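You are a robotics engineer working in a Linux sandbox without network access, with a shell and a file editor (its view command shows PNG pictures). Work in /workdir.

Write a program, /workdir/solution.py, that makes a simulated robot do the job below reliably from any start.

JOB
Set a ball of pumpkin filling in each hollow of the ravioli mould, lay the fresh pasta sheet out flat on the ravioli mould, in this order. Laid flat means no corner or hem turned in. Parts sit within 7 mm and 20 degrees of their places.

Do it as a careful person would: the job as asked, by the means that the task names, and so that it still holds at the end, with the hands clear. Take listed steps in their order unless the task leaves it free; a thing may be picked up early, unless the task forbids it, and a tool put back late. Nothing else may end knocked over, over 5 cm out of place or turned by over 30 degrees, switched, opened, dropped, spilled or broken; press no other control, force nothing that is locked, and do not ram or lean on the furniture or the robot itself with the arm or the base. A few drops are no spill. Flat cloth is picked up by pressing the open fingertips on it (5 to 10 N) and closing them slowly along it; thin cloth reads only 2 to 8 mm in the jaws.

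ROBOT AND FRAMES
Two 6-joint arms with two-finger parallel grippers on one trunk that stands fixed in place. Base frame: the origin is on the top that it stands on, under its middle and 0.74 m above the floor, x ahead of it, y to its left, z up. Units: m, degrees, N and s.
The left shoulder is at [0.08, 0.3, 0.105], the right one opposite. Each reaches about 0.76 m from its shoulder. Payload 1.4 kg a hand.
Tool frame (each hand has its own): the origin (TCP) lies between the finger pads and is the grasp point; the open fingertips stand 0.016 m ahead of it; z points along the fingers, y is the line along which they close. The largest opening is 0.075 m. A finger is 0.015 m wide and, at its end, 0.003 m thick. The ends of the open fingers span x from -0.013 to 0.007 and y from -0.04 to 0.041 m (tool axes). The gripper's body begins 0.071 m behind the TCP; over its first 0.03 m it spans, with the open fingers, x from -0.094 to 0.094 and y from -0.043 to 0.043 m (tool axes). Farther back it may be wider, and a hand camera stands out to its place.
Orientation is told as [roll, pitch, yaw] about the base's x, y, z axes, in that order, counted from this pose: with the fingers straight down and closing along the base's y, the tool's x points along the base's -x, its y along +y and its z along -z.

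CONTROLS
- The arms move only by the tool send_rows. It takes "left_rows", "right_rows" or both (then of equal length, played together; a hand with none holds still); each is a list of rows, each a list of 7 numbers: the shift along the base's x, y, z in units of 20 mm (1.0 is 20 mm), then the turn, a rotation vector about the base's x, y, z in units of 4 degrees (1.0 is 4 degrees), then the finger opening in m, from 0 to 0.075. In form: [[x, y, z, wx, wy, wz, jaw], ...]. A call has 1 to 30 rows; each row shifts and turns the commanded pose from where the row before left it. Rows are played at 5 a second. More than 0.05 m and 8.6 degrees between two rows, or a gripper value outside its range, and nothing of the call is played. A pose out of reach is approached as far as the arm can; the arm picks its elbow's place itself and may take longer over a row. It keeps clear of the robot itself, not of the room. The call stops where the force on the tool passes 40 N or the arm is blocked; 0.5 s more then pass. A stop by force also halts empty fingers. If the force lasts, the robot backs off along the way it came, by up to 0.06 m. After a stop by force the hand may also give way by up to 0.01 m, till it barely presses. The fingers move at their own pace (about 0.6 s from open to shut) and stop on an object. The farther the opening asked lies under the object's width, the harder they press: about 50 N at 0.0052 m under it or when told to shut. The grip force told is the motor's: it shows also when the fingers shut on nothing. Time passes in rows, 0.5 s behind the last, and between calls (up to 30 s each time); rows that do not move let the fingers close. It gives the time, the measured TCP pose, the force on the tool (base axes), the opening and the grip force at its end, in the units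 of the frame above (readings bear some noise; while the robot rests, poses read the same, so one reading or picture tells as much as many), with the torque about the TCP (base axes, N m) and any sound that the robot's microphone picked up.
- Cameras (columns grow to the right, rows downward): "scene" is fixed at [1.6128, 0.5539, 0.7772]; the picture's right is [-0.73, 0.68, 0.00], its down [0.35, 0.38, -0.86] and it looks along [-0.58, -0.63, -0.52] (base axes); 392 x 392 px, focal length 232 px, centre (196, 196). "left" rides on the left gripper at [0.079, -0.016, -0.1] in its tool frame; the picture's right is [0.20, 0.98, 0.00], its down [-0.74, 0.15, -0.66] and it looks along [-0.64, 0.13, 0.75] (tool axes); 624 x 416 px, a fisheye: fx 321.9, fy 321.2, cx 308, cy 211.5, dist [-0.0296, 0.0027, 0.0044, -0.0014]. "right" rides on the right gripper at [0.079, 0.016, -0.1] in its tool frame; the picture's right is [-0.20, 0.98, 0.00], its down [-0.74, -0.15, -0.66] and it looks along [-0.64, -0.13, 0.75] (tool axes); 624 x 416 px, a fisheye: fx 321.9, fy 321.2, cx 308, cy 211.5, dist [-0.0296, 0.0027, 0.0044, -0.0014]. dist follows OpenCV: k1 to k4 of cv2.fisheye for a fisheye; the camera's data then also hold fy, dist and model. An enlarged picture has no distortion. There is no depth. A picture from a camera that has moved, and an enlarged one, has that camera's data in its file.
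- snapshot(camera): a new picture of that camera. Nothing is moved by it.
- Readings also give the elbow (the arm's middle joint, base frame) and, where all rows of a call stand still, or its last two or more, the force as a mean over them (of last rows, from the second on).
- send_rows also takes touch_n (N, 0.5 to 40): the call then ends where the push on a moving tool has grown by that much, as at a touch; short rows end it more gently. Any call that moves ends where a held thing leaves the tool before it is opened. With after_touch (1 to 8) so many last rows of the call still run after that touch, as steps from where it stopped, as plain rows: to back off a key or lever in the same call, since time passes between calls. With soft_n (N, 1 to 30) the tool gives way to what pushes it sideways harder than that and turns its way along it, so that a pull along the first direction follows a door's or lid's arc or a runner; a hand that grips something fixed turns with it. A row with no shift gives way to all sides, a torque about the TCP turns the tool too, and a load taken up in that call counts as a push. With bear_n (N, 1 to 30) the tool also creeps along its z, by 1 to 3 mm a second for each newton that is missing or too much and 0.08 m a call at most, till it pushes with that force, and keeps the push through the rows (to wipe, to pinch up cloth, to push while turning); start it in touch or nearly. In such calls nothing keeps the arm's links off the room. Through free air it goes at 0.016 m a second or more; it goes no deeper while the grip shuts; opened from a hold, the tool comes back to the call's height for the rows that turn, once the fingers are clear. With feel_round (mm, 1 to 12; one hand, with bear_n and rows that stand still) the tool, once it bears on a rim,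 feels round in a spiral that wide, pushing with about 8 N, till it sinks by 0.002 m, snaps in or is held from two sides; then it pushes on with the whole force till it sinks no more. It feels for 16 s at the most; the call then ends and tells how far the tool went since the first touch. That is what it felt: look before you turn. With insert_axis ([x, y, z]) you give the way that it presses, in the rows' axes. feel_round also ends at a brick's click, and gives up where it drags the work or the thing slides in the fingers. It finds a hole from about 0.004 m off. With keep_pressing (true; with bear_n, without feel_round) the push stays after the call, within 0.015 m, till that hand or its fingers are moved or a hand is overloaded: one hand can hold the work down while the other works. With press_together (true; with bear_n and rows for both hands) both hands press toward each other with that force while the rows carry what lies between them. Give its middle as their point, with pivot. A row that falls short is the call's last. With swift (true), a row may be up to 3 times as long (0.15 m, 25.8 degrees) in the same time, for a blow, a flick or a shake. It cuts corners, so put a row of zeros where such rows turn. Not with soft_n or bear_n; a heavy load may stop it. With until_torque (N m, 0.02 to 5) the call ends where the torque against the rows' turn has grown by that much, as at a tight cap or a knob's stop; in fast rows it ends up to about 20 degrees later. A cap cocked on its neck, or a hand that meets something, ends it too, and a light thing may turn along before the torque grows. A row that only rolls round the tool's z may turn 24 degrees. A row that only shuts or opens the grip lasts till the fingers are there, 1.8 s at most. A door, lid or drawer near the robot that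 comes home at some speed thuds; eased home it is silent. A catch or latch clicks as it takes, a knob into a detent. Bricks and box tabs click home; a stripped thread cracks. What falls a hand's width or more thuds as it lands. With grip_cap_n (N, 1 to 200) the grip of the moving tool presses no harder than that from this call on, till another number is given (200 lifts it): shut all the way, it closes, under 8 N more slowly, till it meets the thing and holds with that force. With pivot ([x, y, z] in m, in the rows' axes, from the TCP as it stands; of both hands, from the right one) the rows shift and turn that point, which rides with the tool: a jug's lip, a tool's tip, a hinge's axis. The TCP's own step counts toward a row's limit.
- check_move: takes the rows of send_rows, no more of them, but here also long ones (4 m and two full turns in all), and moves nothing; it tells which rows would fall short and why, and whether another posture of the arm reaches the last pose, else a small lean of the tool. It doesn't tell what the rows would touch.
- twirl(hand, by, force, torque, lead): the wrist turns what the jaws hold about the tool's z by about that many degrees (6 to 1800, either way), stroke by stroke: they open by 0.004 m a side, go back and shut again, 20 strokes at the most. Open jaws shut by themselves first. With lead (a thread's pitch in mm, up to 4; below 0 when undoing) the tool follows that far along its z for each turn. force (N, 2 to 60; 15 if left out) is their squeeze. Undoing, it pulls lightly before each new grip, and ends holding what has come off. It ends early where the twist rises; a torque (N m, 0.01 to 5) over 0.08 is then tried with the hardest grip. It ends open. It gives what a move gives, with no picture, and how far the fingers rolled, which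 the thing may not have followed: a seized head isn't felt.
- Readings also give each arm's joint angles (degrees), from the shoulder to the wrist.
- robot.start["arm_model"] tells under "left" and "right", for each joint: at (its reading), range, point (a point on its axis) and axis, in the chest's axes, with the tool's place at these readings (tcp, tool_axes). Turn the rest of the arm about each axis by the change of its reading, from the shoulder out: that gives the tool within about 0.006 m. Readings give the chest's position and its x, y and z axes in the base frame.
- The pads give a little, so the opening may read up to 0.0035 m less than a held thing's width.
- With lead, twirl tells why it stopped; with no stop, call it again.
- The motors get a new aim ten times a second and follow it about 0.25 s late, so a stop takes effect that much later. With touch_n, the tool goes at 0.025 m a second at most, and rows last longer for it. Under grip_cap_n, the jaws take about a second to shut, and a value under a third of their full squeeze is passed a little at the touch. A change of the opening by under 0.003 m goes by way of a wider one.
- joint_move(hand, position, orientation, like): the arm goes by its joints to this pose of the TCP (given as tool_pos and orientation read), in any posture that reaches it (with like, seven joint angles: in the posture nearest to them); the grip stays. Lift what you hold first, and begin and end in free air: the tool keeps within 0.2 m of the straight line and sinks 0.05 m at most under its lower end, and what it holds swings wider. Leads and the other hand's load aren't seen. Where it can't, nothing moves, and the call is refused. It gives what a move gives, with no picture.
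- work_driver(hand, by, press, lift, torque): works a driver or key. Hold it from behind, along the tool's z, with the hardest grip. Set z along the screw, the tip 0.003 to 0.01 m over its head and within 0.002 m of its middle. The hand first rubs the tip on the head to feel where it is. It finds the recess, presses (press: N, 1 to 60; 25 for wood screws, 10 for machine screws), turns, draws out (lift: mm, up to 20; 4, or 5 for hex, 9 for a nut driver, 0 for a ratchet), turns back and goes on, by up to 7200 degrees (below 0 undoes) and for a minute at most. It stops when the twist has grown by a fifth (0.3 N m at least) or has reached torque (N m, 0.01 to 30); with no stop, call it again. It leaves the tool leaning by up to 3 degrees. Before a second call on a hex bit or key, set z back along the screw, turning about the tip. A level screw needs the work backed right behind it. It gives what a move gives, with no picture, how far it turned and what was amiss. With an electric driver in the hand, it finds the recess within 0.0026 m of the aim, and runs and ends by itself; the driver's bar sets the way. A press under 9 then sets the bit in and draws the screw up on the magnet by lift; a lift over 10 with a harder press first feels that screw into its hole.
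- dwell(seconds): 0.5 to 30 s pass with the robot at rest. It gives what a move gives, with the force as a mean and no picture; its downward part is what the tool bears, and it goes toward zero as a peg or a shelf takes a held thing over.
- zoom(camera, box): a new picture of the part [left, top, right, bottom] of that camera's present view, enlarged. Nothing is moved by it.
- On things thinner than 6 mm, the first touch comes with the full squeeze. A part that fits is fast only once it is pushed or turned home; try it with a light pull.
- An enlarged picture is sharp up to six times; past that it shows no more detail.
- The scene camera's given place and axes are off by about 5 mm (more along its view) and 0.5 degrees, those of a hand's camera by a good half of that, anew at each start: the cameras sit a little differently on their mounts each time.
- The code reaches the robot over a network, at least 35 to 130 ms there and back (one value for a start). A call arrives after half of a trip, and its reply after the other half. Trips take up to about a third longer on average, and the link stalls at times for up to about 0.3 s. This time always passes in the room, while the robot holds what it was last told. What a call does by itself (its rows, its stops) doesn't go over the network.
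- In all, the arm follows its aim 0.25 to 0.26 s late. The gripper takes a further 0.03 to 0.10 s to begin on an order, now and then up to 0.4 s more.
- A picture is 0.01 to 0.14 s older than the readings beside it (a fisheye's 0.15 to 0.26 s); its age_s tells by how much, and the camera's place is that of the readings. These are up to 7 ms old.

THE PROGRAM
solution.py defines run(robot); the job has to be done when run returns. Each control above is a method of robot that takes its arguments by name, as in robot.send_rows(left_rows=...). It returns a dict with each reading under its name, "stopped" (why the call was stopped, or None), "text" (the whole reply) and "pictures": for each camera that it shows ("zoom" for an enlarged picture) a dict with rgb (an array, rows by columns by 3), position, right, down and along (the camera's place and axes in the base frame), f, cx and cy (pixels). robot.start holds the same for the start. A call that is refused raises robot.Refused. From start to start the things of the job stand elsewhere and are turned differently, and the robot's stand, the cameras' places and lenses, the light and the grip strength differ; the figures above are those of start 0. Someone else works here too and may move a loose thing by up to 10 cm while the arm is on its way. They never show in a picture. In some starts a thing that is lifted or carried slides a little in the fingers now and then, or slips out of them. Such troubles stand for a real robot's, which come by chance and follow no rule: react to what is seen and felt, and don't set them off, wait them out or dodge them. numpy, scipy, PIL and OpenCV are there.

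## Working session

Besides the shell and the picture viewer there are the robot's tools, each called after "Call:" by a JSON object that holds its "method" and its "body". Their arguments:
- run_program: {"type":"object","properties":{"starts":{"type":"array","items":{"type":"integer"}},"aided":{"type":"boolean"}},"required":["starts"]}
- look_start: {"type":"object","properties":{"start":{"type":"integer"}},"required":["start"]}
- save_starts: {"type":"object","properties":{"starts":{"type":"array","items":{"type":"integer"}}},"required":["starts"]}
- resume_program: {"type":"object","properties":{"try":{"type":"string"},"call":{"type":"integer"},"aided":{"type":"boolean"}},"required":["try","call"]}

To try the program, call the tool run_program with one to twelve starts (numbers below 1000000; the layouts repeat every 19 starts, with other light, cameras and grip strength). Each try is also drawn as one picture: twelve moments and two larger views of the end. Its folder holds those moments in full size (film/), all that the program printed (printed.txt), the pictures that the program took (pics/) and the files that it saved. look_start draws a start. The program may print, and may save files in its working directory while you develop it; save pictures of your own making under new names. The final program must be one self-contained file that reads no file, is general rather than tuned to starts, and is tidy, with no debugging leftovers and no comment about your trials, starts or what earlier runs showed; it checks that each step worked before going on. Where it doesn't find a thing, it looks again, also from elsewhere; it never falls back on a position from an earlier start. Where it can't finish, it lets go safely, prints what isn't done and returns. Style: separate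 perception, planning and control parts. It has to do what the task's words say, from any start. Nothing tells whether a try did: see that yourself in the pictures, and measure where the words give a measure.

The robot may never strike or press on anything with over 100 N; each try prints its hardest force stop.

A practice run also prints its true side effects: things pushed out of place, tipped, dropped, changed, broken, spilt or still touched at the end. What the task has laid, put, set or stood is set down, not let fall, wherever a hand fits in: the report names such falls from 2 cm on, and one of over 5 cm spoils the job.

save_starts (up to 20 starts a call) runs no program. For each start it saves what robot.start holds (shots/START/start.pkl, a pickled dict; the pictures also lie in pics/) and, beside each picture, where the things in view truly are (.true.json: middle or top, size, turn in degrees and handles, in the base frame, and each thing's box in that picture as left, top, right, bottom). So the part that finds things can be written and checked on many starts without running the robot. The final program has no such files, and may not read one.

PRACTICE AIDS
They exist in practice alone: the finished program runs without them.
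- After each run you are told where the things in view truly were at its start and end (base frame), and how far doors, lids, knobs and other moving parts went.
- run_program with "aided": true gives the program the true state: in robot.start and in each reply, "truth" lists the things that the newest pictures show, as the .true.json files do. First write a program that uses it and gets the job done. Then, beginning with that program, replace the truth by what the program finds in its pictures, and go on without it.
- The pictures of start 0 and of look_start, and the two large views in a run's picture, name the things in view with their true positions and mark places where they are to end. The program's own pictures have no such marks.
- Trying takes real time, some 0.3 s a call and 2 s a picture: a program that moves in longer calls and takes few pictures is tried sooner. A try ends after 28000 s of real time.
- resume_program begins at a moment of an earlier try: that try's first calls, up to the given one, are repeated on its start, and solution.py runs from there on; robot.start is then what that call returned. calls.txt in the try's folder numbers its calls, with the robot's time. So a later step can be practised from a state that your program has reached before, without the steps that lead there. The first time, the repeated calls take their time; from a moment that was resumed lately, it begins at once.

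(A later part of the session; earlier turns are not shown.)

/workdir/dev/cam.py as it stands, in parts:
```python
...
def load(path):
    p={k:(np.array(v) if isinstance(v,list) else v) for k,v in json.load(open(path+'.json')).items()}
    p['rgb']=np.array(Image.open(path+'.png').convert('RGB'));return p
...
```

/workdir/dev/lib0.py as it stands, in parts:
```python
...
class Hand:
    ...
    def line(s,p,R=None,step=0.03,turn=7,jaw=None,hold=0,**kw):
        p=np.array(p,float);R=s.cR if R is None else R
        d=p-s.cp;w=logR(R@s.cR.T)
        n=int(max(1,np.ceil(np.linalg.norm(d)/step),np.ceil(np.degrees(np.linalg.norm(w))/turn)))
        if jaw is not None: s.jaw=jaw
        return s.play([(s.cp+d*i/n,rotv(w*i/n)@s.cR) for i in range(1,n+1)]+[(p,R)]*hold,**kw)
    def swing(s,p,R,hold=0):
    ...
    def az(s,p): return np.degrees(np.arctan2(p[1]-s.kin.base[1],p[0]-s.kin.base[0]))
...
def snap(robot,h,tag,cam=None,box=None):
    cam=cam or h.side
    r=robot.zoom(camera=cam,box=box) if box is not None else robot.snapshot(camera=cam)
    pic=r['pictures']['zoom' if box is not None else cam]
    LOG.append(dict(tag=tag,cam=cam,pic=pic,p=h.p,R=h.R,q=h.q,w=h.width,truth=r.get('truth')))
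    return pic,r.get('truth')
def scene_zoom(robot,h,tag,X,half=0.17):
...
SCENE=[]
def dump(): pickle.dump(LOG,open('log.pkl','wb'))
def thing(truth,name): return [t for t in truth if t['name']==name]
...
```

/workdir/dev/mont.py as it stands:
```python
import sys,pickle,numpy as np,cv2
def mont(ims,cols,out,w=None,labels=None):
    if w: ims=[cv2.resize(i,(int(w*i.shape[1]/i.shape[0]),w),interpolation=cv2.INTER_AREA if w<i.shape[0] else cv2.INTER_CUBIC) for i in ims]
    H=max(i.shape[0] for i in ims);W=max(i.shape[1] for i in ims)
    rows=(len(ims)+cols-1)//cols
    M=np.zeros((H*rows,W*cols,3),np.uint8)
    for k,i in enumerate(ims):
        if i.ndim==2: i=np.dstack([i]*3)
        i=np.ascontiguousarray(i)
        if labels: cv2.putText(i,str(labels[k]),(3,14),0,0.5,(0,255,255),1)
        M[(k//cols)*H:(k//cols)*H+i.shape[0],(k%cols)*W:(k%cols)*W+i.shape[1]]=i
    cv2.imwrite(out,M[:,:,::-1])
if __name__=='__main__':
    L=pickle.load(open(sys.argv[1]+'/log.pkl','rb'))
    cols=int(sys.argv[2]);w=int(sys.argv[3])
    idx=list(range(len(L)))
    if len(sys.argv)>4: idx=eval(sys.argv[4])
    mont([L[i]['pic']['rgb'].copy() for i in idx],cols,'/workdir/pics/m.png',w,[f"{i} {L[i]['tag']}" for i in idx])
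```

View /workdir/pics/m.png

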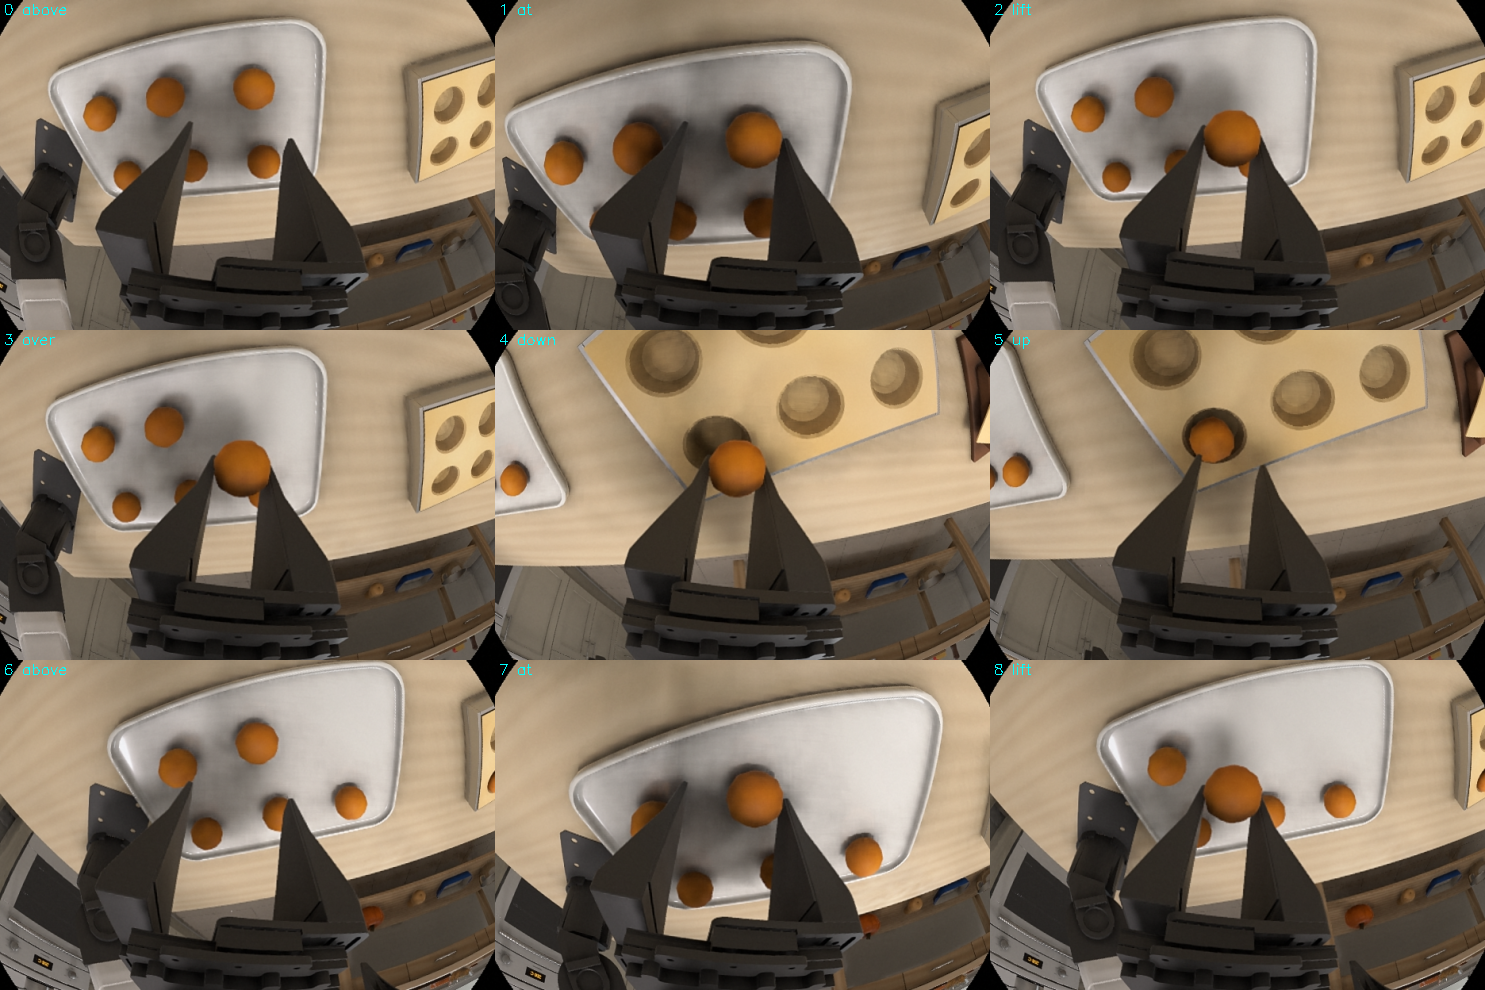

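```bash
cd /workdir && python3 - <<'EOF'
import sys;sys.path.insert(0,'dev')
from cam import *;from mont import mont
import pickle
ims=[];lab=[]
for s in range(19):
    d=pickle.load(open(f'shots/{s}/start.pkl','rb'))
    ims.append(d['pictures']['left']['rgb'][:330].copy());lab.append(s)
    if s<4: print({k:v for k,v in d['pictures']['left'].items() if k in('f','fy','cx','cy','dist')})
mont(ims,4,'pics/m.png',220,lab)
EOF
```

```text
{'f': 321.9, 'cx': 308.0, 'cy': 211.5, 'fy': 321.2, 'dist': array([-0.0296,  0.0027,  0.0044, -0.0014])}
{'f': 321.9, 'cx': 308.0, 'cy': 211.5, 'fy': 321.2, 'dist': array([-0.0296,  0.0027,  0.0044, -0.0014])}
{'f': 321.9, 'cx': 308.0, 'cy': 211.5, 'fy': 321.2, 'dist': array([-0.0296,  0.0027,  0.0044, -0.0014])}
{'f': 321.9, 'cx': 308.0, 'cy': 211.5, 'fy': 321.2, 'dist': array([-0.0296,  0.0027,  0.0044, -0.0014])}
```

View /workdir/pics/m.png

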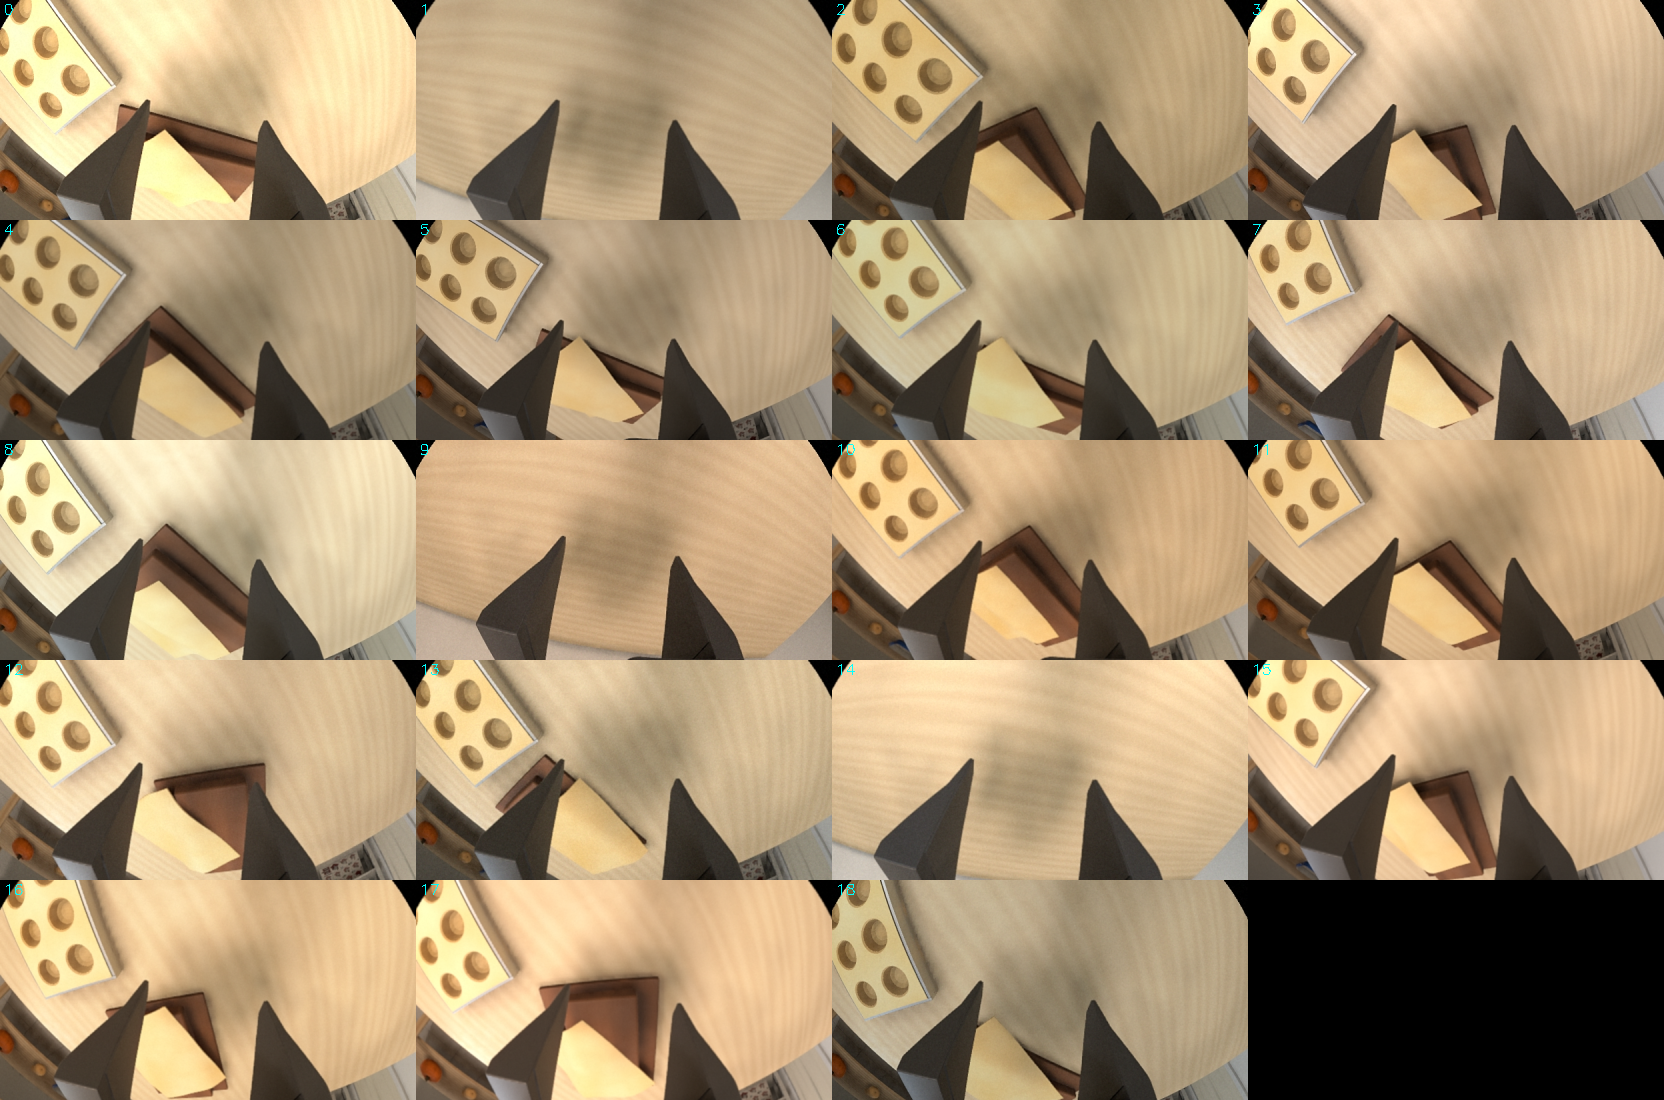

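```bash
cd /workdir && mkdir -p src && cat > src/a_common.py <<'EOF'
"""Fill a ravioli mould with balls of filling and cover it with the pasta sheet.

Perception finds the things in pictures, planning turns them into hand poses,
control moves the hands and checks each step. Lengths are in metres and angles
in degrees, unless a name or a comment says otherwise.
"""
import copy
from dataclasses import dataclass

import cv2
import numpy as np
from scipy import ndimage
from scipy.optimize import least_squares
from scipy.spatial.transform import Rotation

# ------------------------------------------------------------------ sizes

BALL_RADIUS = 0.0147
BALL_HEIGHT = 0.018          # of its middle, on the platter
MOULD_TOP = 0.026
LINING = np.array([0.095, 0.065])          # half sizes of the dough in the mould
HOLLOW_RADIUS = 0.021
HOLLOWS = np.array([[x, y, 0.0] for x in (-0.062, 0.0, 0.062) for y in (-0.031, 0.031)])
BLOCK_TOP = 0.028            # the raised block of the pasta board
BLOCK = np.array([0.105, 0.047])
SHEET = np.array([0.095, 0.0625])
FINGER_REACH = 0.016         # fingertips ahead of the TCP
FULL_OPENING = 0.075

UP = np.array([0.0, 0.0, 1.0])
FINGERS_DOWN = np.diag([-1.0, 1.0, -1.0])


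# --------------------------------------------------------------- geometry

def turn(vector):
    """Rotation matrix of a rotation vector in radians."""
    return cv2.Rodrigues(np.asarray(vector, float))[0]


def turn_of(rotation):
    """Rotation vector, in radians, of a rotation matrix."""
    return Rotation.from_matrix(rotation).as_rotvec()


def about_z(angle):
    return turn([0.0, 0.0, np.radians(angle)])


def attitude(roll, pitch, yaw):
    """Tool axes for an orientation as the robot tells it."""
    return Rotation.from_euler('xyz', [roll, pitch, yaw], degrees=True).as_matrix() @ FINGERS_DOWN


def heading(vector):
    return float(np.degrees(np.arctan2(vector[1], vector[0])))


def direction(angle):
    return about_z(angle)[:, 0]


def wrap(angle, period=360.0):
    return (angle + period / 2) % period - period / 2


def at_height(point, z):
    return np.array([point[0], point[1], z])


def flat_distance(a, b):
    return float(np.hypot(a[0] - b[0], a[1] - b[1]))


def unit(vectors):
    return vectors / np.linalg.norm(vectors, axis=-1, keepdims=True)


@dataclass
class Pose:
    """Place and axes of a thing or a tool."""
    p: np.ndarray
    R: np.ndarray

    @property
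    def yaw(self):
        return heading(self.R[:, 0])

    def world(self, points):
        return np.asarray(points) @ self.R.T + self.p

    def local(self, points):
        return (np.asarray(points) - self.p) @ self.R

    def nudged(self, step):
        """Shifted by step[:3] and turned by step[3:] (radians) about its own origin."""
        return Pose(self.p + step[:3], turn(step[3:]) @ self.R)


EOF
cat > src/b_view.py <<'EOF'
# ============================================================= PERCEPTION

class View:
    """A picture with the camera that took it."""

    def __init__(self, picture):
        self.rgb = cv2.GaussianBlur(picture['rgb'].astype(np.float32), (0, 0), 0.6)
        axes = np.array([picture['right'], picture['down'], picture['along']], float).T
        self.camera = Pose(np.array(picture['position'], float), Rotation.from_matrix(axes).as_matrix())
        self.focal = np.array([picture['f'], picture.get('fy', picture['f'])], float)
        self.centre = np.array([picture['cx'], picture['cy']], float) - 0.5
        self.fisheye = picture['dist'] if picture.get('model') == 'fisheye' else None
        self.usable = np.ones(self.rgb.shape[:2], np.float32)

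    def _bend(self, angle):
        k, square = self.fisheye, angle * angle
        return 1 + square * (k[0] + square * (k[1] + square * (k[2] + square * k[3])))

    def project(self, points):
        c = self.camera.local(points)
        if self.fisheye is None:
            scale = 1 / np.maximum(c[..., 2], 1e-6)
        else:
            radius = np.hypot(c[..., 0], c[..., 1]) + 1e-12
            angle = np.minimum(np.arctan2(radius, c[..., 2]), 1.4)
            scale = angle * self._bend(angle) / radius
        return self.centre + self.focal * c[..., :2] * scale[..., None]

    def rays(self, pixels):
        xy = (np.asarray(pixels, float) - self.centre) / self.focal
        if self.fisheye is None:
            z = np.ones(xy.shape[:-1])
        else:
            bent = np.linalg.norm(xy, axis=-1) + 1e-12
            angle = bent
            for _ in range(4):
                angle = bent / self._bend(angle)
            z = bent / np.tan(angle)
        return unit(np.concatenate([xy, z[..., None]], -1)) @ self.camera.R.T

    def on_level(self, pixels, z):
        rays = self.rays(pixels)
        reach = (z - self.camera.p[2]) / np.minimum(rays[..., 2], -1e-3)
        return self.camera.p + rays * reach[..., None]

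    def read(self, pixels, image=None):
        """Values at a 2-D array of pixel places, and whether each can be used."""
        pixels = pixels.astype(np.float32)
        u, v = pixels[..., 0], pixels[..., 1]
        values = cv2.remap(self.rgb if image is None else image, u, v, cv2.INTER_LINEAR)
        return values, cv2.remap(self.usable, u, v, cv2.INTER_LINEAR) > 0.99

    def from_above(self, centre, half, z, cell):
        """The level z round a centre as a map: its points, colours and where it is seen."""
        steps = np.arange(-half, half + cell / 2, cell)
        x, y = np.meshgrid(centre[0] + steps, centre[1] + steps)
        points = np.dstack([x, y, np.full_like(x, z)])
        return (points, *self.read(self.project(points)))

    def turned(self, rotation, about):
        """The same picture with the camera swung about a point."""
        view = copy.copy(self)
        view.camera = Pose(about + rotation @ (self.camera.p - about), rotation @ self.camera.R)
        return view


def hand_view(picture, tool, opening, mount):
    """A hand camera's view, its mount corrected and the hand's own parts masked."""
    view = View(picture)
    view.camera.p = view.camera.p + tool.R @ mount
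    if view.fisheye is not None:
        rows, columns = np.indices(view.usable.shape)
        view.usable[np.hypot(columns - view.centre[0], rows - view.centre[1]) > 318] = 0
    for side in (-1, 1):
        finger = [[x, side * (opening / 2 + y), z]
                  for z, xs, ys in ((0.018, (-0.007, 0.005), (-0.001, 0.005)),
                                    (-0.03, (-0.02, 0.018), (-0.002, 0.022)),
                                    (-0.065, (-0.03, 0.03), (-0.002, 0.036)))
                  for x in xs for y in ys]
        outline = cv2.convexHull(np.round(view.project(tool.world(finger))).astype(np.int32))
        cv2.fillConvexPoly(view.usable, outline, 0)
    return view


def orangeness(rgb):
    """Over 0 on the filling, under 0 on dough, wood, china and the robot."""
    red, green, blue = np.moveaxis(rgb, -1, 0)
    return (red + 0.6 * green - 3.4 * blue) / (red + 30) - 0.45 - 3 * np.maximum(green / (red + 1) - 0.74, 0)


EOF
cat > /tmp/t.py <<'EOF'
import sys;sys.path.insert(0,'dev')
exec(open('src/a_common.py').read());exec(open('src/b_view.py').read())
import pickle
from mont import mont
np.set_printoptions(precision=2,suppress=True,linewidth=200)
def tips(view,tool,w,nom):
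    out=[]
    for side in (-1,1):
        u,v=np.round(view.project(tool.world(nom*[1,side,1]+[0,side*w/2,0]))).astype(int)
        win=view.rgb[v-16:v+20,u-20:u+21].max(-1)
        k=4
        win=cv2.resize(win,None,fx=k,fy=k,interpolation=cv2.INTER_CUBIC)
        lo,hi=np.percentile(win,3),np.percentile(win[:6*k],50)
        lab,n=ndimage.label(win<(lo+hi)/2)
        ids=np.bincount(lab[-1],minlength=2);ids[0]=0
        r,c=np.nonzero(lab==ids.argmax())
        sel=r<r.min()+3*k
        out.append([u-20+(c[sel].mean()+.5)/k-.5,v-16+r.min()/k-.5,lo,hi,sel.sum()/k/k])
    return np.array(out)
for side in('left','right'):
  A=[]
  for s in range(19):
    d=pickle.load(open(f'shots/{s}/start.pkl','rb'))
    tool=Pose(np.array(d[side+'_tool_pos']),attitude(*d[side+'_orientation']))
    v=View(d['pictures'][side])
    t=tips(v,tool,d[side+'_gripper_width'],np.array([0.002,0.001,0.016]))
    r=v.rays(t[:,:2])@tool.R;c=tool.local(v.camera.p)
    P=c+r*((0.016-c[2])/r[:,2])[:,None]
    A.append(P[:,:2].ravel()*1000)
    print(side,s,t[:,2:].ravel(),A[-1],c*1000)
  print(np.median(A,0),np.std(A,0))
L=pickle.load(open('runs/005_start0/log.pkl','rb'))+pickle.load(open('runs/007_start5/log.pkl','rb'))
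ims=[]
for i in (0,3,4,7,14,17):
    l=L[i];v=hand_view(l['pic'],Pose(l['p'],l['R']),l['w'],np.zeros(3))
    im=l['pic']['rgb'].copy();im[v.usable==0,2]=200;im[orangeness(v.rgb)>0]=(0,255,0);ims.append(im)
mont(ims,3,'pics/m.png',300)
EOF
python3 /tmp/t.py
```

```text
left 0 [ 71.07 253.75  17.06  71.22 219.24  19.44] [  6.96 -38.95   6.76  40.88] [  79.13  -16.57 -100.06]
left 1 [ 59.31 184.77  17.75  52.43 175.09  17.88] [  5.39 -42.83   5.47  36.52] [  78.58  -15.85 -100.31]
left 2 [ 48.74 164.65  17.25  48.27 143.98  19.81] [  5.29 -38.39   5.33  41.96] [  78.16  -16.31 -100.03]
left 3 [ 55.67 219.14  17.    53.45 166.43  18.5 ] [  3.29 -40.21   3.18  42.22] [  79.09  -16.71 -100.27]
left 4 [ 36.83 156.78   6.44  49.21 146.96  18.5 ] [ 10.84 -36.18   5.46  42.55] [  78.71  -15.97 -100.02]
left 5 [ 49.3  194.95  17.25  49.18 164.23  17.94] [  5.71 -40.49   6.14  34.83] [  78.88  -15.94 -100.2 ]
left 6 [ 55.4  204.11  17.88  54.3  167.39  17.75] [  6.86 -39.11   7.16  38.87] [ 79.43 -15.98 -99.91]
left 7 [ 54.79 196.69  15.19  57.26 180.72  17.75] [  8.86 -42.89   4.65  38.6 ] [  77.75  -16.19 -100.05]
left 8 [ 56.44 205.49  33.56  62.82 173.69  20.88] [ 11.45 -32.82   6.46  35.33] [  78.99  -16.37 -100.04]
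left 9 [ 59.9  196.42  17.75  52.85 182.71  19.06] [  8.87 -39.68   8.81  36.17] [  78.18  -16.75 -100.05]
left 10 [ 56.4  217.2   17.    57.19 167.01  18.06] [  5.15 -38.5    5.22  35.19] [ 77.38 -16.05 -99.35]
left 11 [ 55.23 224.67  16.69  55.22 177.28  19.31] [  7.57 -39.52   7.95  39.27] [  78.31  -16.95 -100.24]
left 12 [ 65.15 234.97  15.62  63.4  108.03  17.25] [  3.22 -43.72   8.62  27.57] [  78.76  -16.   -100.22]
left 13 [ 54.2  202.06   6.81  53.35 176.18  19.31] [  7.14 -47.     7.21  37.2 ] [ 78.48 -16.65 -99.85]
left 14 [ 67.98 214.54  17.12  58.54 204.53  19.  ] [  6.82 -43.85   6.73  39.19] [  78.86  -15.71 -100.13]
left 15 [ 63.28 231.35  23.19  60.33 168.5   18.88] [  9.74 -41.55   9.74  37.01] [ 78.81 -17.05 -99.69]
left 16 [ 69.83 244.27  17.88  67.83 183.52  19.  ] [  5.36 -39.48   5.59  41.66] [ 78.03 -15.75 -99.93]
left 17 [ 72.08 240.19  29.69  70.09 191.33  18.38] [  6.08 -32.76   3.91  40.6 ] [  78.96  -15.73 -100.26]
left 18 [ 47.07 189.92  16.12  46.69 137.3   18.62] [  6.36 -37.87   6.48  37.93] [  79.26  -15.95 -100.07]
[  6.82 -39.52   6.46  38.6 ] [2.2  3.45 1.63 3.46]
right 0 [ 54.82 182.93  19.5   63.93 190.17  18.19] [  1.12 -40.43   1.14  41.17] [  78.08   15.71 -100.17]
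right 1 [ 52.76 145.59  21.06  55.07 194.68  16.44] [  8.92 -38.72   9.54  42.63] [  79.81   16.6  -100.61]
right 2 [ 42.06 140.05  18.88  51.47 151.4   17.94] [  3.54 -40.78   3.76  42.67] [  78.66   17.31 -100.62]
right 3 [ 45.62 146.09  18.94  52.17 151.58  16.69] [  4.19 -46.08   4.15  39.23] [  78.08   14.91 -100.57]
right 4 [ 44.15 147.61  18.44  53.37 164.39  17.19] [  6.34 -37.55   6.65  40.68] [  79.46   16.57 -100.54]
right 5 [ 30.43 109.44  18.    35.46 115.81  16.62] [  6.26 -39.27   6.61  39.12] [  79.16   15.75 -100.17]
right 6 [ 54.7  178.26  19.25  63.59 185.15  17.25] [  6.23 -39.36   6.45  40.89] [  79.25   15.02 -100.64]
right 7 [ 46.77 151.16  17.88  54.56 162.66  15.62] [  6.02 -36.91   5.85  40.47] [  78.66   17.38 -100.79]
right 8 [ 54.72 172.2   18.    63.3  183.96  17.19] [  5.31 -39.17   5.48  36.56] [  78.73   15.35 -100.63]
right 9 [ 51.76 156.81  18.31  53.08 198.17  18.38] [  7.68 -40.1    7.57  40.22] [  77.88   16.69 -100.49]
right 10 [ 41.95 141.15  18.06  51.92 154.32  17.94] [  4.15 -38.86   4.13  41.23] [  78.89   17.21 -100.76]
right 11 [ 44.19 142.82  19.94  49.35 151.04  17.38] [  0.93 -43.63   0.97  38.04] [  77.74   16.92 -100.68]
right 12 [ 65.97 198.55  17.31  75.26 212.68  16.31] [ -1.23 -37.76  -1.03  42.16] [  79.33   16.51 -100.69]
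right 13 [ 45.09 143.79  19.31  49.04 148.6   17.06] [  1.76 -41.04   1.78  38.69] [  77.38   15.68 -100.52]
right 14 [ 54.86 156.47  17.88  55.4  200.63  16.75] [  4.34 -38.37   3.79  39.01] [  79.64   16.18 -100.65]
right 15 [ 47.41 153.44  18.    58.32 168.01  16.62] [  5.13 -39.39   5.49  39.14] [  77.83   16.02 -100.79]
right 16 [ 50.67 171.35  20.06  61.53 180.83  17.38] [  4.92 -41.59   5.51  38.04] [  78.94   17.31 -100.69]
right 17 [ 54.14 170.2   19.12  70.34 195.11  18.69] [  5.46 -45.02   5.47  36.64] [  79.35   15.65 -100.58]
right 18 [ 51.13 165.44  19.12  60.37 175.52  18.19] [  3.89 -39.83   4.08  41.21] [  78.48   15.31 -100.47]
[  4.92 -39.39   5.47  40.22] [2.4  2.37 2.48 1.78]
```

View /workdir/pics/m.png

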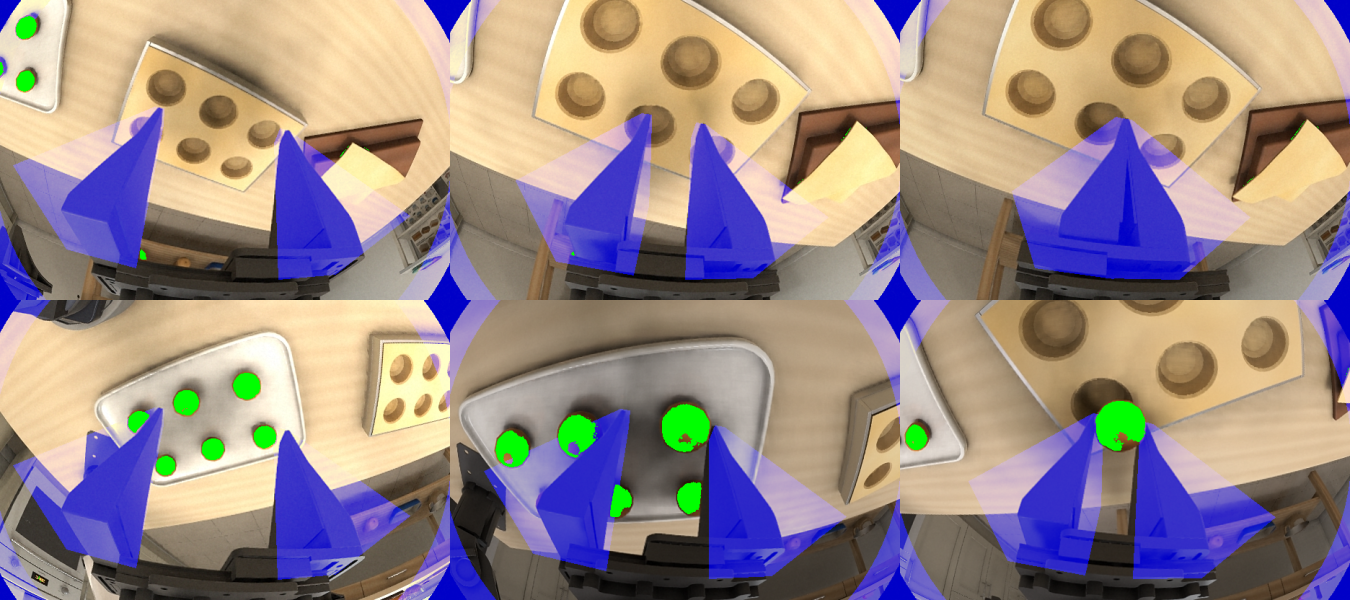

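```bash
cd /workdir && python3 - <<'EOF'
s=open('src/a_common.py').read()
s=s.replace("LINING = np.array([0.095, 0.065]) ","LINING = np.array([0.096, 0.066]) ").replace("SHEET = np.array([0.095, 0.0625])","SHEET = np.array([0.095, 0.065])")
s=s.replace("FULL_OPENING = 0.075","FINGERTIP = np.array([0.0058, 0.002, FINGER_REACH])    # its corner that the camera sees, jaws shut\nFULL_OPENING = 0.075")
open('src/a_common.py','w').write(s)
s=open('src/b_view.py').read()
s=s[:s.index('def hand_view')]
s+='''def hand_view(picture, tool, opening, mount):
    """A hand camera's view, its mount corrected and the fingers masked."""
    view = View(picture)
    view.camera.p = view.camera.p + tool.R @ mount
    rows, columns = np.indices(view.usable.shape)
    view.usable[np.hypot(columns - view.centre[0], rows - view.centre[1]) > 335] = 0
    sections = ((0.0175, 0.007, 0.005), (-0.02, 0.013, 0.013), (-0.058, 0.021, 0.027))
    for side in (-1, 1):
        finger = [[x, side * (opening / 2 + y), z] for z, width, thickness in sections
                  for x in (-width, width) for y in (-0.001, thickness)]
        outline = cv2.convexHull(np.round(view.project(tool.world(finger))).astype(np.int32))
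        cv2.fillConvexPoly(view.usable, outline, 0)
    view.usable[int(view.project(tool.world([0.02, 0.0, -0.056]))[1]):] = 0
    return view


def fingertip_pixel(view, expected):
    """The topmost point of the dark finger near a pixel, or None where its background is dark too."""
    u, v = np.round(expected).astype(int)
    fine = 4
    window = cv2.resize(view.rgb[v - 22:v + 26, u - 26:u + 27].max(-1), None, fx=fine, fy=fine,
                        interpolation=cv2.INTER_CUBIC)
    dark = np.percentile(window, 3)
    labels, _ = ndimage.label(window < (dark + np.median(window[:16 * fine])) / 2)
    sizes = np.bincount(labels[-1], minlength=2)
    rows, columns = np.nonzero(labels == 1 + sizes[1:].argmax())
    if len(rows) == 0 or rows.min() < 5 * fine:
        return None
    top = rows.min()
    tip = rows < top + 3 * fine
    behind = window[top - 5 * fine:top - 3 * fine, int(columns[tip].mean())].min()
    if behind < 2 * dark or not 13 < tip.sum() / fine ** 2 < 23:
        return None
    return np.array([u - 26 + (columns[tip].mean() + 0.5) / fine - 0.5, v - 22 + top / fine - 0.5])


def mount_error(picture, tool, opening):
    """How far a hand camera is from its given place (tool axes), told by the open fingertips."""
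    view = View(picture)
    tips = tool.world([(FINGERTIP + [0, opening / 2, 0]) * [1, side, 1] for side in (-1, 1)])
    seen = [fingertip_pixel(view, pixel) for pixel in view.project(tips)]
    if any(pixel is None for pixel in seen):
        return None
    fit = least_squares(lambda shift: (view.project(tips - tool.R @ shift) - seen).ravel(),
                        np.zeros(3), x_scale=0.001)
    return fit.x if np.abs(fit.fun).max() < 1.2 and np.linalg.norm(fit.x) < 0.02 else None


def find_edges(view, pixels, normals, reach, weights=None):
    """Slide each pixel along its normal to the strongest edge within reach.

    With weights, an edge is a rise of that mix of red, green and blue; without, any change.
    Gives the new pixels and each edge's strength relative to the brightness round it.
    """
    steps = np.arange(-reach - 1, reach + 1.25, 0.5)
    colours, seen = view.read(pixels[:, None] + steps[None, :, None] * normals[:, None])
    change = colours[:, 3:] - colours[:, :-3]
    slope = np.linalg.norm(change, axis=-1) if weights is None else change @ np.float32(weights)
    slope = np.where(seen[:, 3:] & seen[:, :-3], slope, np.nan)
    peak = 1 + np.nan_to_num(slope[:, 1:-1], nan=-1e6).argmax(1)
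    before, top, after = (slope[np.arange(len(peak)), peak + k] for k in (-1, 0, 1))
    good = (top >= before) & (top >= after) & (seen.mean(1) > 0.6)
    fraction = np.nan_to_num(0.5 * (after - before) / (2 * top - before - after + 1e-6))
    offset = steps[peak] + 0.75 + 0.5 * np.clip(fraction, -1, 1)
    strength = np.where(good, top / (colours[..., 0].max(1) + 20), 0)
    return pixels + offset[:, None] * normals, strength


'''
open('src/b_view.py','w').write(s)
EOF
cat > src/c_ball.py <<'EOF'
# ------------------------------------------------------------------ balls

def filling_mask(view):
    red, green, blue = np.moveaxis(cv2.GaussianBlur(view.rgb, (0, 0), 0.8), -1, 0)
    orange = (blue < 0.56 * green) & (blue < 0.36 * red) & (green < 0.74 * red) & (red > 45)
    return ndimage.binary_opening(ndimage.binary_fill_holes(orange))


def ring_pixels(view, axis, angle, count=48):
    """Pixels on a cone round a line of sight, with their outward normals."""
    first = unit(np.cross(axis, view.camera.R[:, 0]))
    around = np.linspace(0, 2 * np.pi, count, endpoint=False)[:, None]
    spokes = np.cos(around) * first + np.sin(around) * np.cross(axis, first)
    pixels = view.project(view.camera.p + axis + np.tan(angle) * spokes)
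    return pixels, unit(pixels - view.project(view.camera.p + axis))


def fit_cone(rays, axis, angle, pixel):
    """The axis and half angle of the cone on which most rays lie, and which do."""
    def misses(x):
        return (np.arccos(np.clip(rays @ unit(turn(x[:3]) @ axis), -1, 1)) - x[3]) / pixel

    fit = least_squares(lambda x: np.r_[misses(x), x[:3] @ axis / pixel], np.r_[0, 0, 0, angle],
                        loss='cauchy', f_scale=0.8, x_scale=pixel)
    return turn(fit.x[:3]) @ axis, fit.x[3], np.abs(misses(fit.x)) < 1.3


@dataclass
class Ball:
    p: np.ndarray          # its middle, placed along the line of sight by its apparent size
    sight: np.ndarray      # that line's direction
    whole: float           # the share of its outline that was seen

    def on_level(self, z):
        return self.p + self.sight * (z - self.p[2]) / min(self.sight[2], -1e-3)


def find_balls(view):
    """Every round orange thing in a view, taken to be a ball."""
    labels, count = ndimage.label(filling_mask(view))
    pixel = 1 / view.focal[0]
    balls = []
    for index, box in enumerate(ndimage.find_objects(labels), 1):
        blob = np.pad(labels[box] == index, 1)
        if blob.sum() < 20:
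            continue
        depth = ndimage.distance_transform_edt(blob)
        while True:
            row, column = np.unravel_index(depth.argmax(), depth.shape)
            radius = depth[row, column]
            if radius < max(2.5, 0.55 * ndimage.distance_transform_edt(blob).max()):
                break
            rows, columns = np.indices(depth.shape)
            depth[np.hypot(rows - row, columns - column) < 1.6 * radius] = 0
            axis = view.rays([box[1].start + column - 1, box[0].start + row - 1])
            ball = fit_ball(view, axis, (radius + 0.5) * pixel)
            if ball is not None and all(ball.sight @ other.sight < np.cos(radius * pixel) for other in balls):
                balls.append(ball)
    return balls


def fit_ball(view, axis, angle):
    pixel = 1 / view.focal[0]
    for reach in (max(3.0, 0.3 * angle / pixel), max(2.0, 0.12 * angle / pixel), 2.0):
        pixels, normals = ring_pixels(view, axis, angle)
        found, strength = find_edges(view, pixels, normals, round(reach))
        good = strength > 0.06
        if good.sum() < 12:
            return None
        axis, angle, inside = fit_cone(view.rays(found[good]), axis, angle, pixel)
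        if not 2 * pixel < angle < 0.4:
            return None
    if inside.sum() < 14:
        return None
    return Ball(view.camera.p + axis * BALL_RADIUS / np.sin(angle), axis, inside.sum() / len(pixels))


EOF
cat > src/d_mould.py <<'EOF'
# ------------------------------------------------------------------ mould

def ring_mean(values, seen, inner, outer, cell):
    """Mean of the seen values in a ring round each cell of a map, and the share that is seen."""
    steps = np.arange(-int(outer / cell), int(outer / cell) + 1) * cell
    distance = np.hypot(*np.meshgrid(steps, steps))
    kernel = ((distance >= inner) & (distance <= outer)).astype(np.float32)
    kernel /= kernel.sum()
    share = cv2.filter2D(seen.astype(np.float32), -1, kernel, borderType=cv2.BORDER_CONSTANT)
    total = cv2.filter2D(values * seen, -1, kernel, borderType=cv2.BORDER_CONSTANT)
    return total / np.maximum(share, 1e-3), share


def mould_guesses(view, centre, half, count=4):
    """Level poses at which a map shows six dark discs in a field of dough, best first."""
    cell = 0.003
    points, colours, seen = view.from_above(centre, half, MOULD_TOP, cell)
    green, blue = colours[..., 1] + 10, colours[..., 2] + 10
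    disc, disc_seen = ring_mean(green, seen, 0, 0.017, cell)
    ring, ring_seen = ring_mean(green, seen, 0.023, 0.029, cell)
    spread = np.sqrt(np.maximum(ring_mean(green ** 2, seen, 0.023, 0.029, cell)[0] - ring ** 2, 0))
    yellow = 1 - ring_mean(blue, seen, 0.023, 0.029, cell)[0] / (ring + 1)
    hollow = np.clip((ring - disc - 0.7 * spread) / (ring + 1), -0.05, 0.2) * np.clip(yellow / 0.08 - 1.5, 0, 1)
    hollow = np.where((disc_seen > 0.35) & (ring_seen > 0.35), hollow, 0.02).astype(np.float32)
    hollow = cv2.GaussianBlur(cv2.dilate(hollow, np.ones((3, 3))), (0, 0), 1.0)

    def shifted(offset):
        move = np.float32([[1, 0, -offset[0] / cell], [0, 1, -offset[1] / cell]])
        return cv2.warpAffine(hollow, move, hollow.shape[::-1], borderValue=0.02)

    yaws = np.arange(0, 180, 4)
    scores = np.array([sum(shifted(o) for o in HOLLOWS @ about_z(yaw).T) for yaw in yaws])
    best, best_yaw = scores.max(0), yaws[scores.argmax(0)]
    guesses = []
    for _ in range(count):
        at = np.unravel_index(best.argmax(), best.shape)
        if best[at] < 0.3:
            break
        guesses.append(Pose(points[at], about_z(best_yaw[at])))
        best[np.linalg.norm(points - points[at], axis=-1) < 0.025] = 0
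    return guesses


def rectangle_outline(half, spacing):
    """Points along a rectangle's sides, with their outward normals."""
    points, normals = [], []
    for axis in (0, 1):
        along = np.arange(spacing / 2, half[1 - axis] - 0.004, spacing)
        for sign in (-1, 1):
            for place in np.r_[-along[::-1], along]:
                point, normal = np.zeros(3), np.zeros(3)
                point[axis], point[1 - axis], normal[axis] = sign * half[axis], place, sign
                points.append(point)
                normals.append(normal)
    return np.array(points), np.array(normals)


def image_normals(view, points, normals):
    """Pixels of level outline points, and the outline's outward normals in the picture."""
    pixels = view.project(points)
    tangents = unit(view.project(points + 0.001 * np.cross(UP, normals)) - pixels)
    across = tangents[:, ::-1] * [1, -1]
    outward = view.project(points + 0.001 * normals) - pixels
    return pixels, across * np.sign((across * outward).sum(1))[:, None]


def fit_mould(view, pose, tilt_spread):
    """Refine a mould's pose on the edges of its hollows and lining; gives it and its support."""
    spokes = np.array([direction(angle) for angle in range(0, 360, 12)])
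    border, border_normals = rectangle_outline(LINING, 0.006)
    model = np.vstack([(HOLLOWS[:, None] + HOLLOW_RADIUS * spokes).reshape(-1, 3), border])
    outward = np.vstack([np.tile(spokes, (len(HOLLOWS), 1)), border_normals])
    rims = np.arange(len(model)) < len(model) - len(border)
    scale = view.focal[0] / np.linalg.norm(pose.p - view.camera.p)
    for reach in (0.007, 0.005, 0.003, 0.002, 0.0015):
        pixels, normals = image_normals(view, pose.world(model), outward @ pose.R.T)
        reach = max(2, round(reach * scale))
        found, strength = np.zeros_like(pixels), np.zeros(len(pixels))
        found[rims], strength[rims] = find_edges(view, pixels[rims], normals[rims], reach, (0.5, 0.5, 0))
        found[~rims], strength[~rims] = find_edges(view, pixels[~rims], normals[~rims], reach, (-0.6, -0.4, 1))
        good = strength > 0.035
        if good.sum() < 40:
            return pose, 0.0

        def misses(step, start=pose):
            moved = start.nudged(step)
            edges = ((view.project(moved.world(model[good])) - found[good]) * normals[good]).sum(1)
            level = np.r_[moved.R[:2, 2] / np.radians(tilt_spread), (moved.p[2] - MOULD_TOP) / (0.006 * tilt_spread)]
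            return np.r_[edges, np.tile(level, 4) / 2]

        fit = least_squares(misses, np.zeros(6), loss='soft_l1', f_scale=0.6, x_scale=[0.001] * 3 + [0.01] * 3)
        pose = pose.nudged(fit.x)
    agrees = np.zeros(len(model), bool)
    agrees[good] = np.abs(fit.fun[:good.sum()]) < max(0.9, 0.0007 * scale)
    seen = view.read(pixels[None])[1][0]
    shares = [agrees[part].sum() / max((seen & part).sum(), 0.4 * part.sum()) for part in (rims, ~rims)]
    return pose, float(np.sqrt(shares[0] * shares[1]))


def find_mould(view, centre, half, tilt_spread=3.0):
    """The pose of the middle of the mould's top, or None."""
    best, best_support = None, 0.45
    for guess in mould_guesses(view, centre, half):
        pose, support = fit_mould(view, guess, tilt_spread)
        if support > best_support:
            best, best_support = pose, support
        if best_support > 0.75:
            break
    return best


EOF
cat > dev/e4.py <<'EOF'
def run(robot):
    s=robot.start;SCENE.append(s['pictures']['scene'])
    h=Hand(robot,'left')
    T=s['truth']
    m=np.array(thing(T,'ravioli mould')[0]['centre']);pl=np.array(thing(T,'white platter')[0]['centre']);sh=np.array(thing(T,'fresh pasta sheet')[0]['centre'])
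    try:
        for a in (75,-10,-80):
            p=np.r_[h.kin.base+0.16*np.array([np.cos(np.radians(a)),np.sin(np.radians(a))]),0.14]
            h.swing(p,h.best(p,a),hold=2);snap(robot,h,'survey')
        for name,c in (('platter',pl),('mould',m),('sheet',sh)):
            a=h.az(c);u=np.array([np.cos(np.radians(a)),np.sin(np.radians(a)),0])
            r=np.linalg.norm(c[:2]-h.kin.base)
            for back,z in ((min(0.04,r-0.12),0.14),(0.0,0.07)):
                if name=='sheet': back+=0.04 if z>0.1 else 0.02;z=max(z,0.1)
                p=c-back*u;p[2]=z
                h.swing(p,h.best(p,a),hold=2)
                snap(robot,h,name)
            if name=='platter':
                for j in (0.02,0.075):
                    h.line(h.cp,jaw=j,hold=5);snap(robot,h,'jaw')
            p[2]=0.14;h.swing(p,h.best(p,a))
        for name,c in (('smould',m),('ssheet',sh)): scene_zoom(robot,h,name,c)
    finally: dump()
EOF
cat dev/lib0.py dev/e4.py > solution.py
```

```text
(no output)
```

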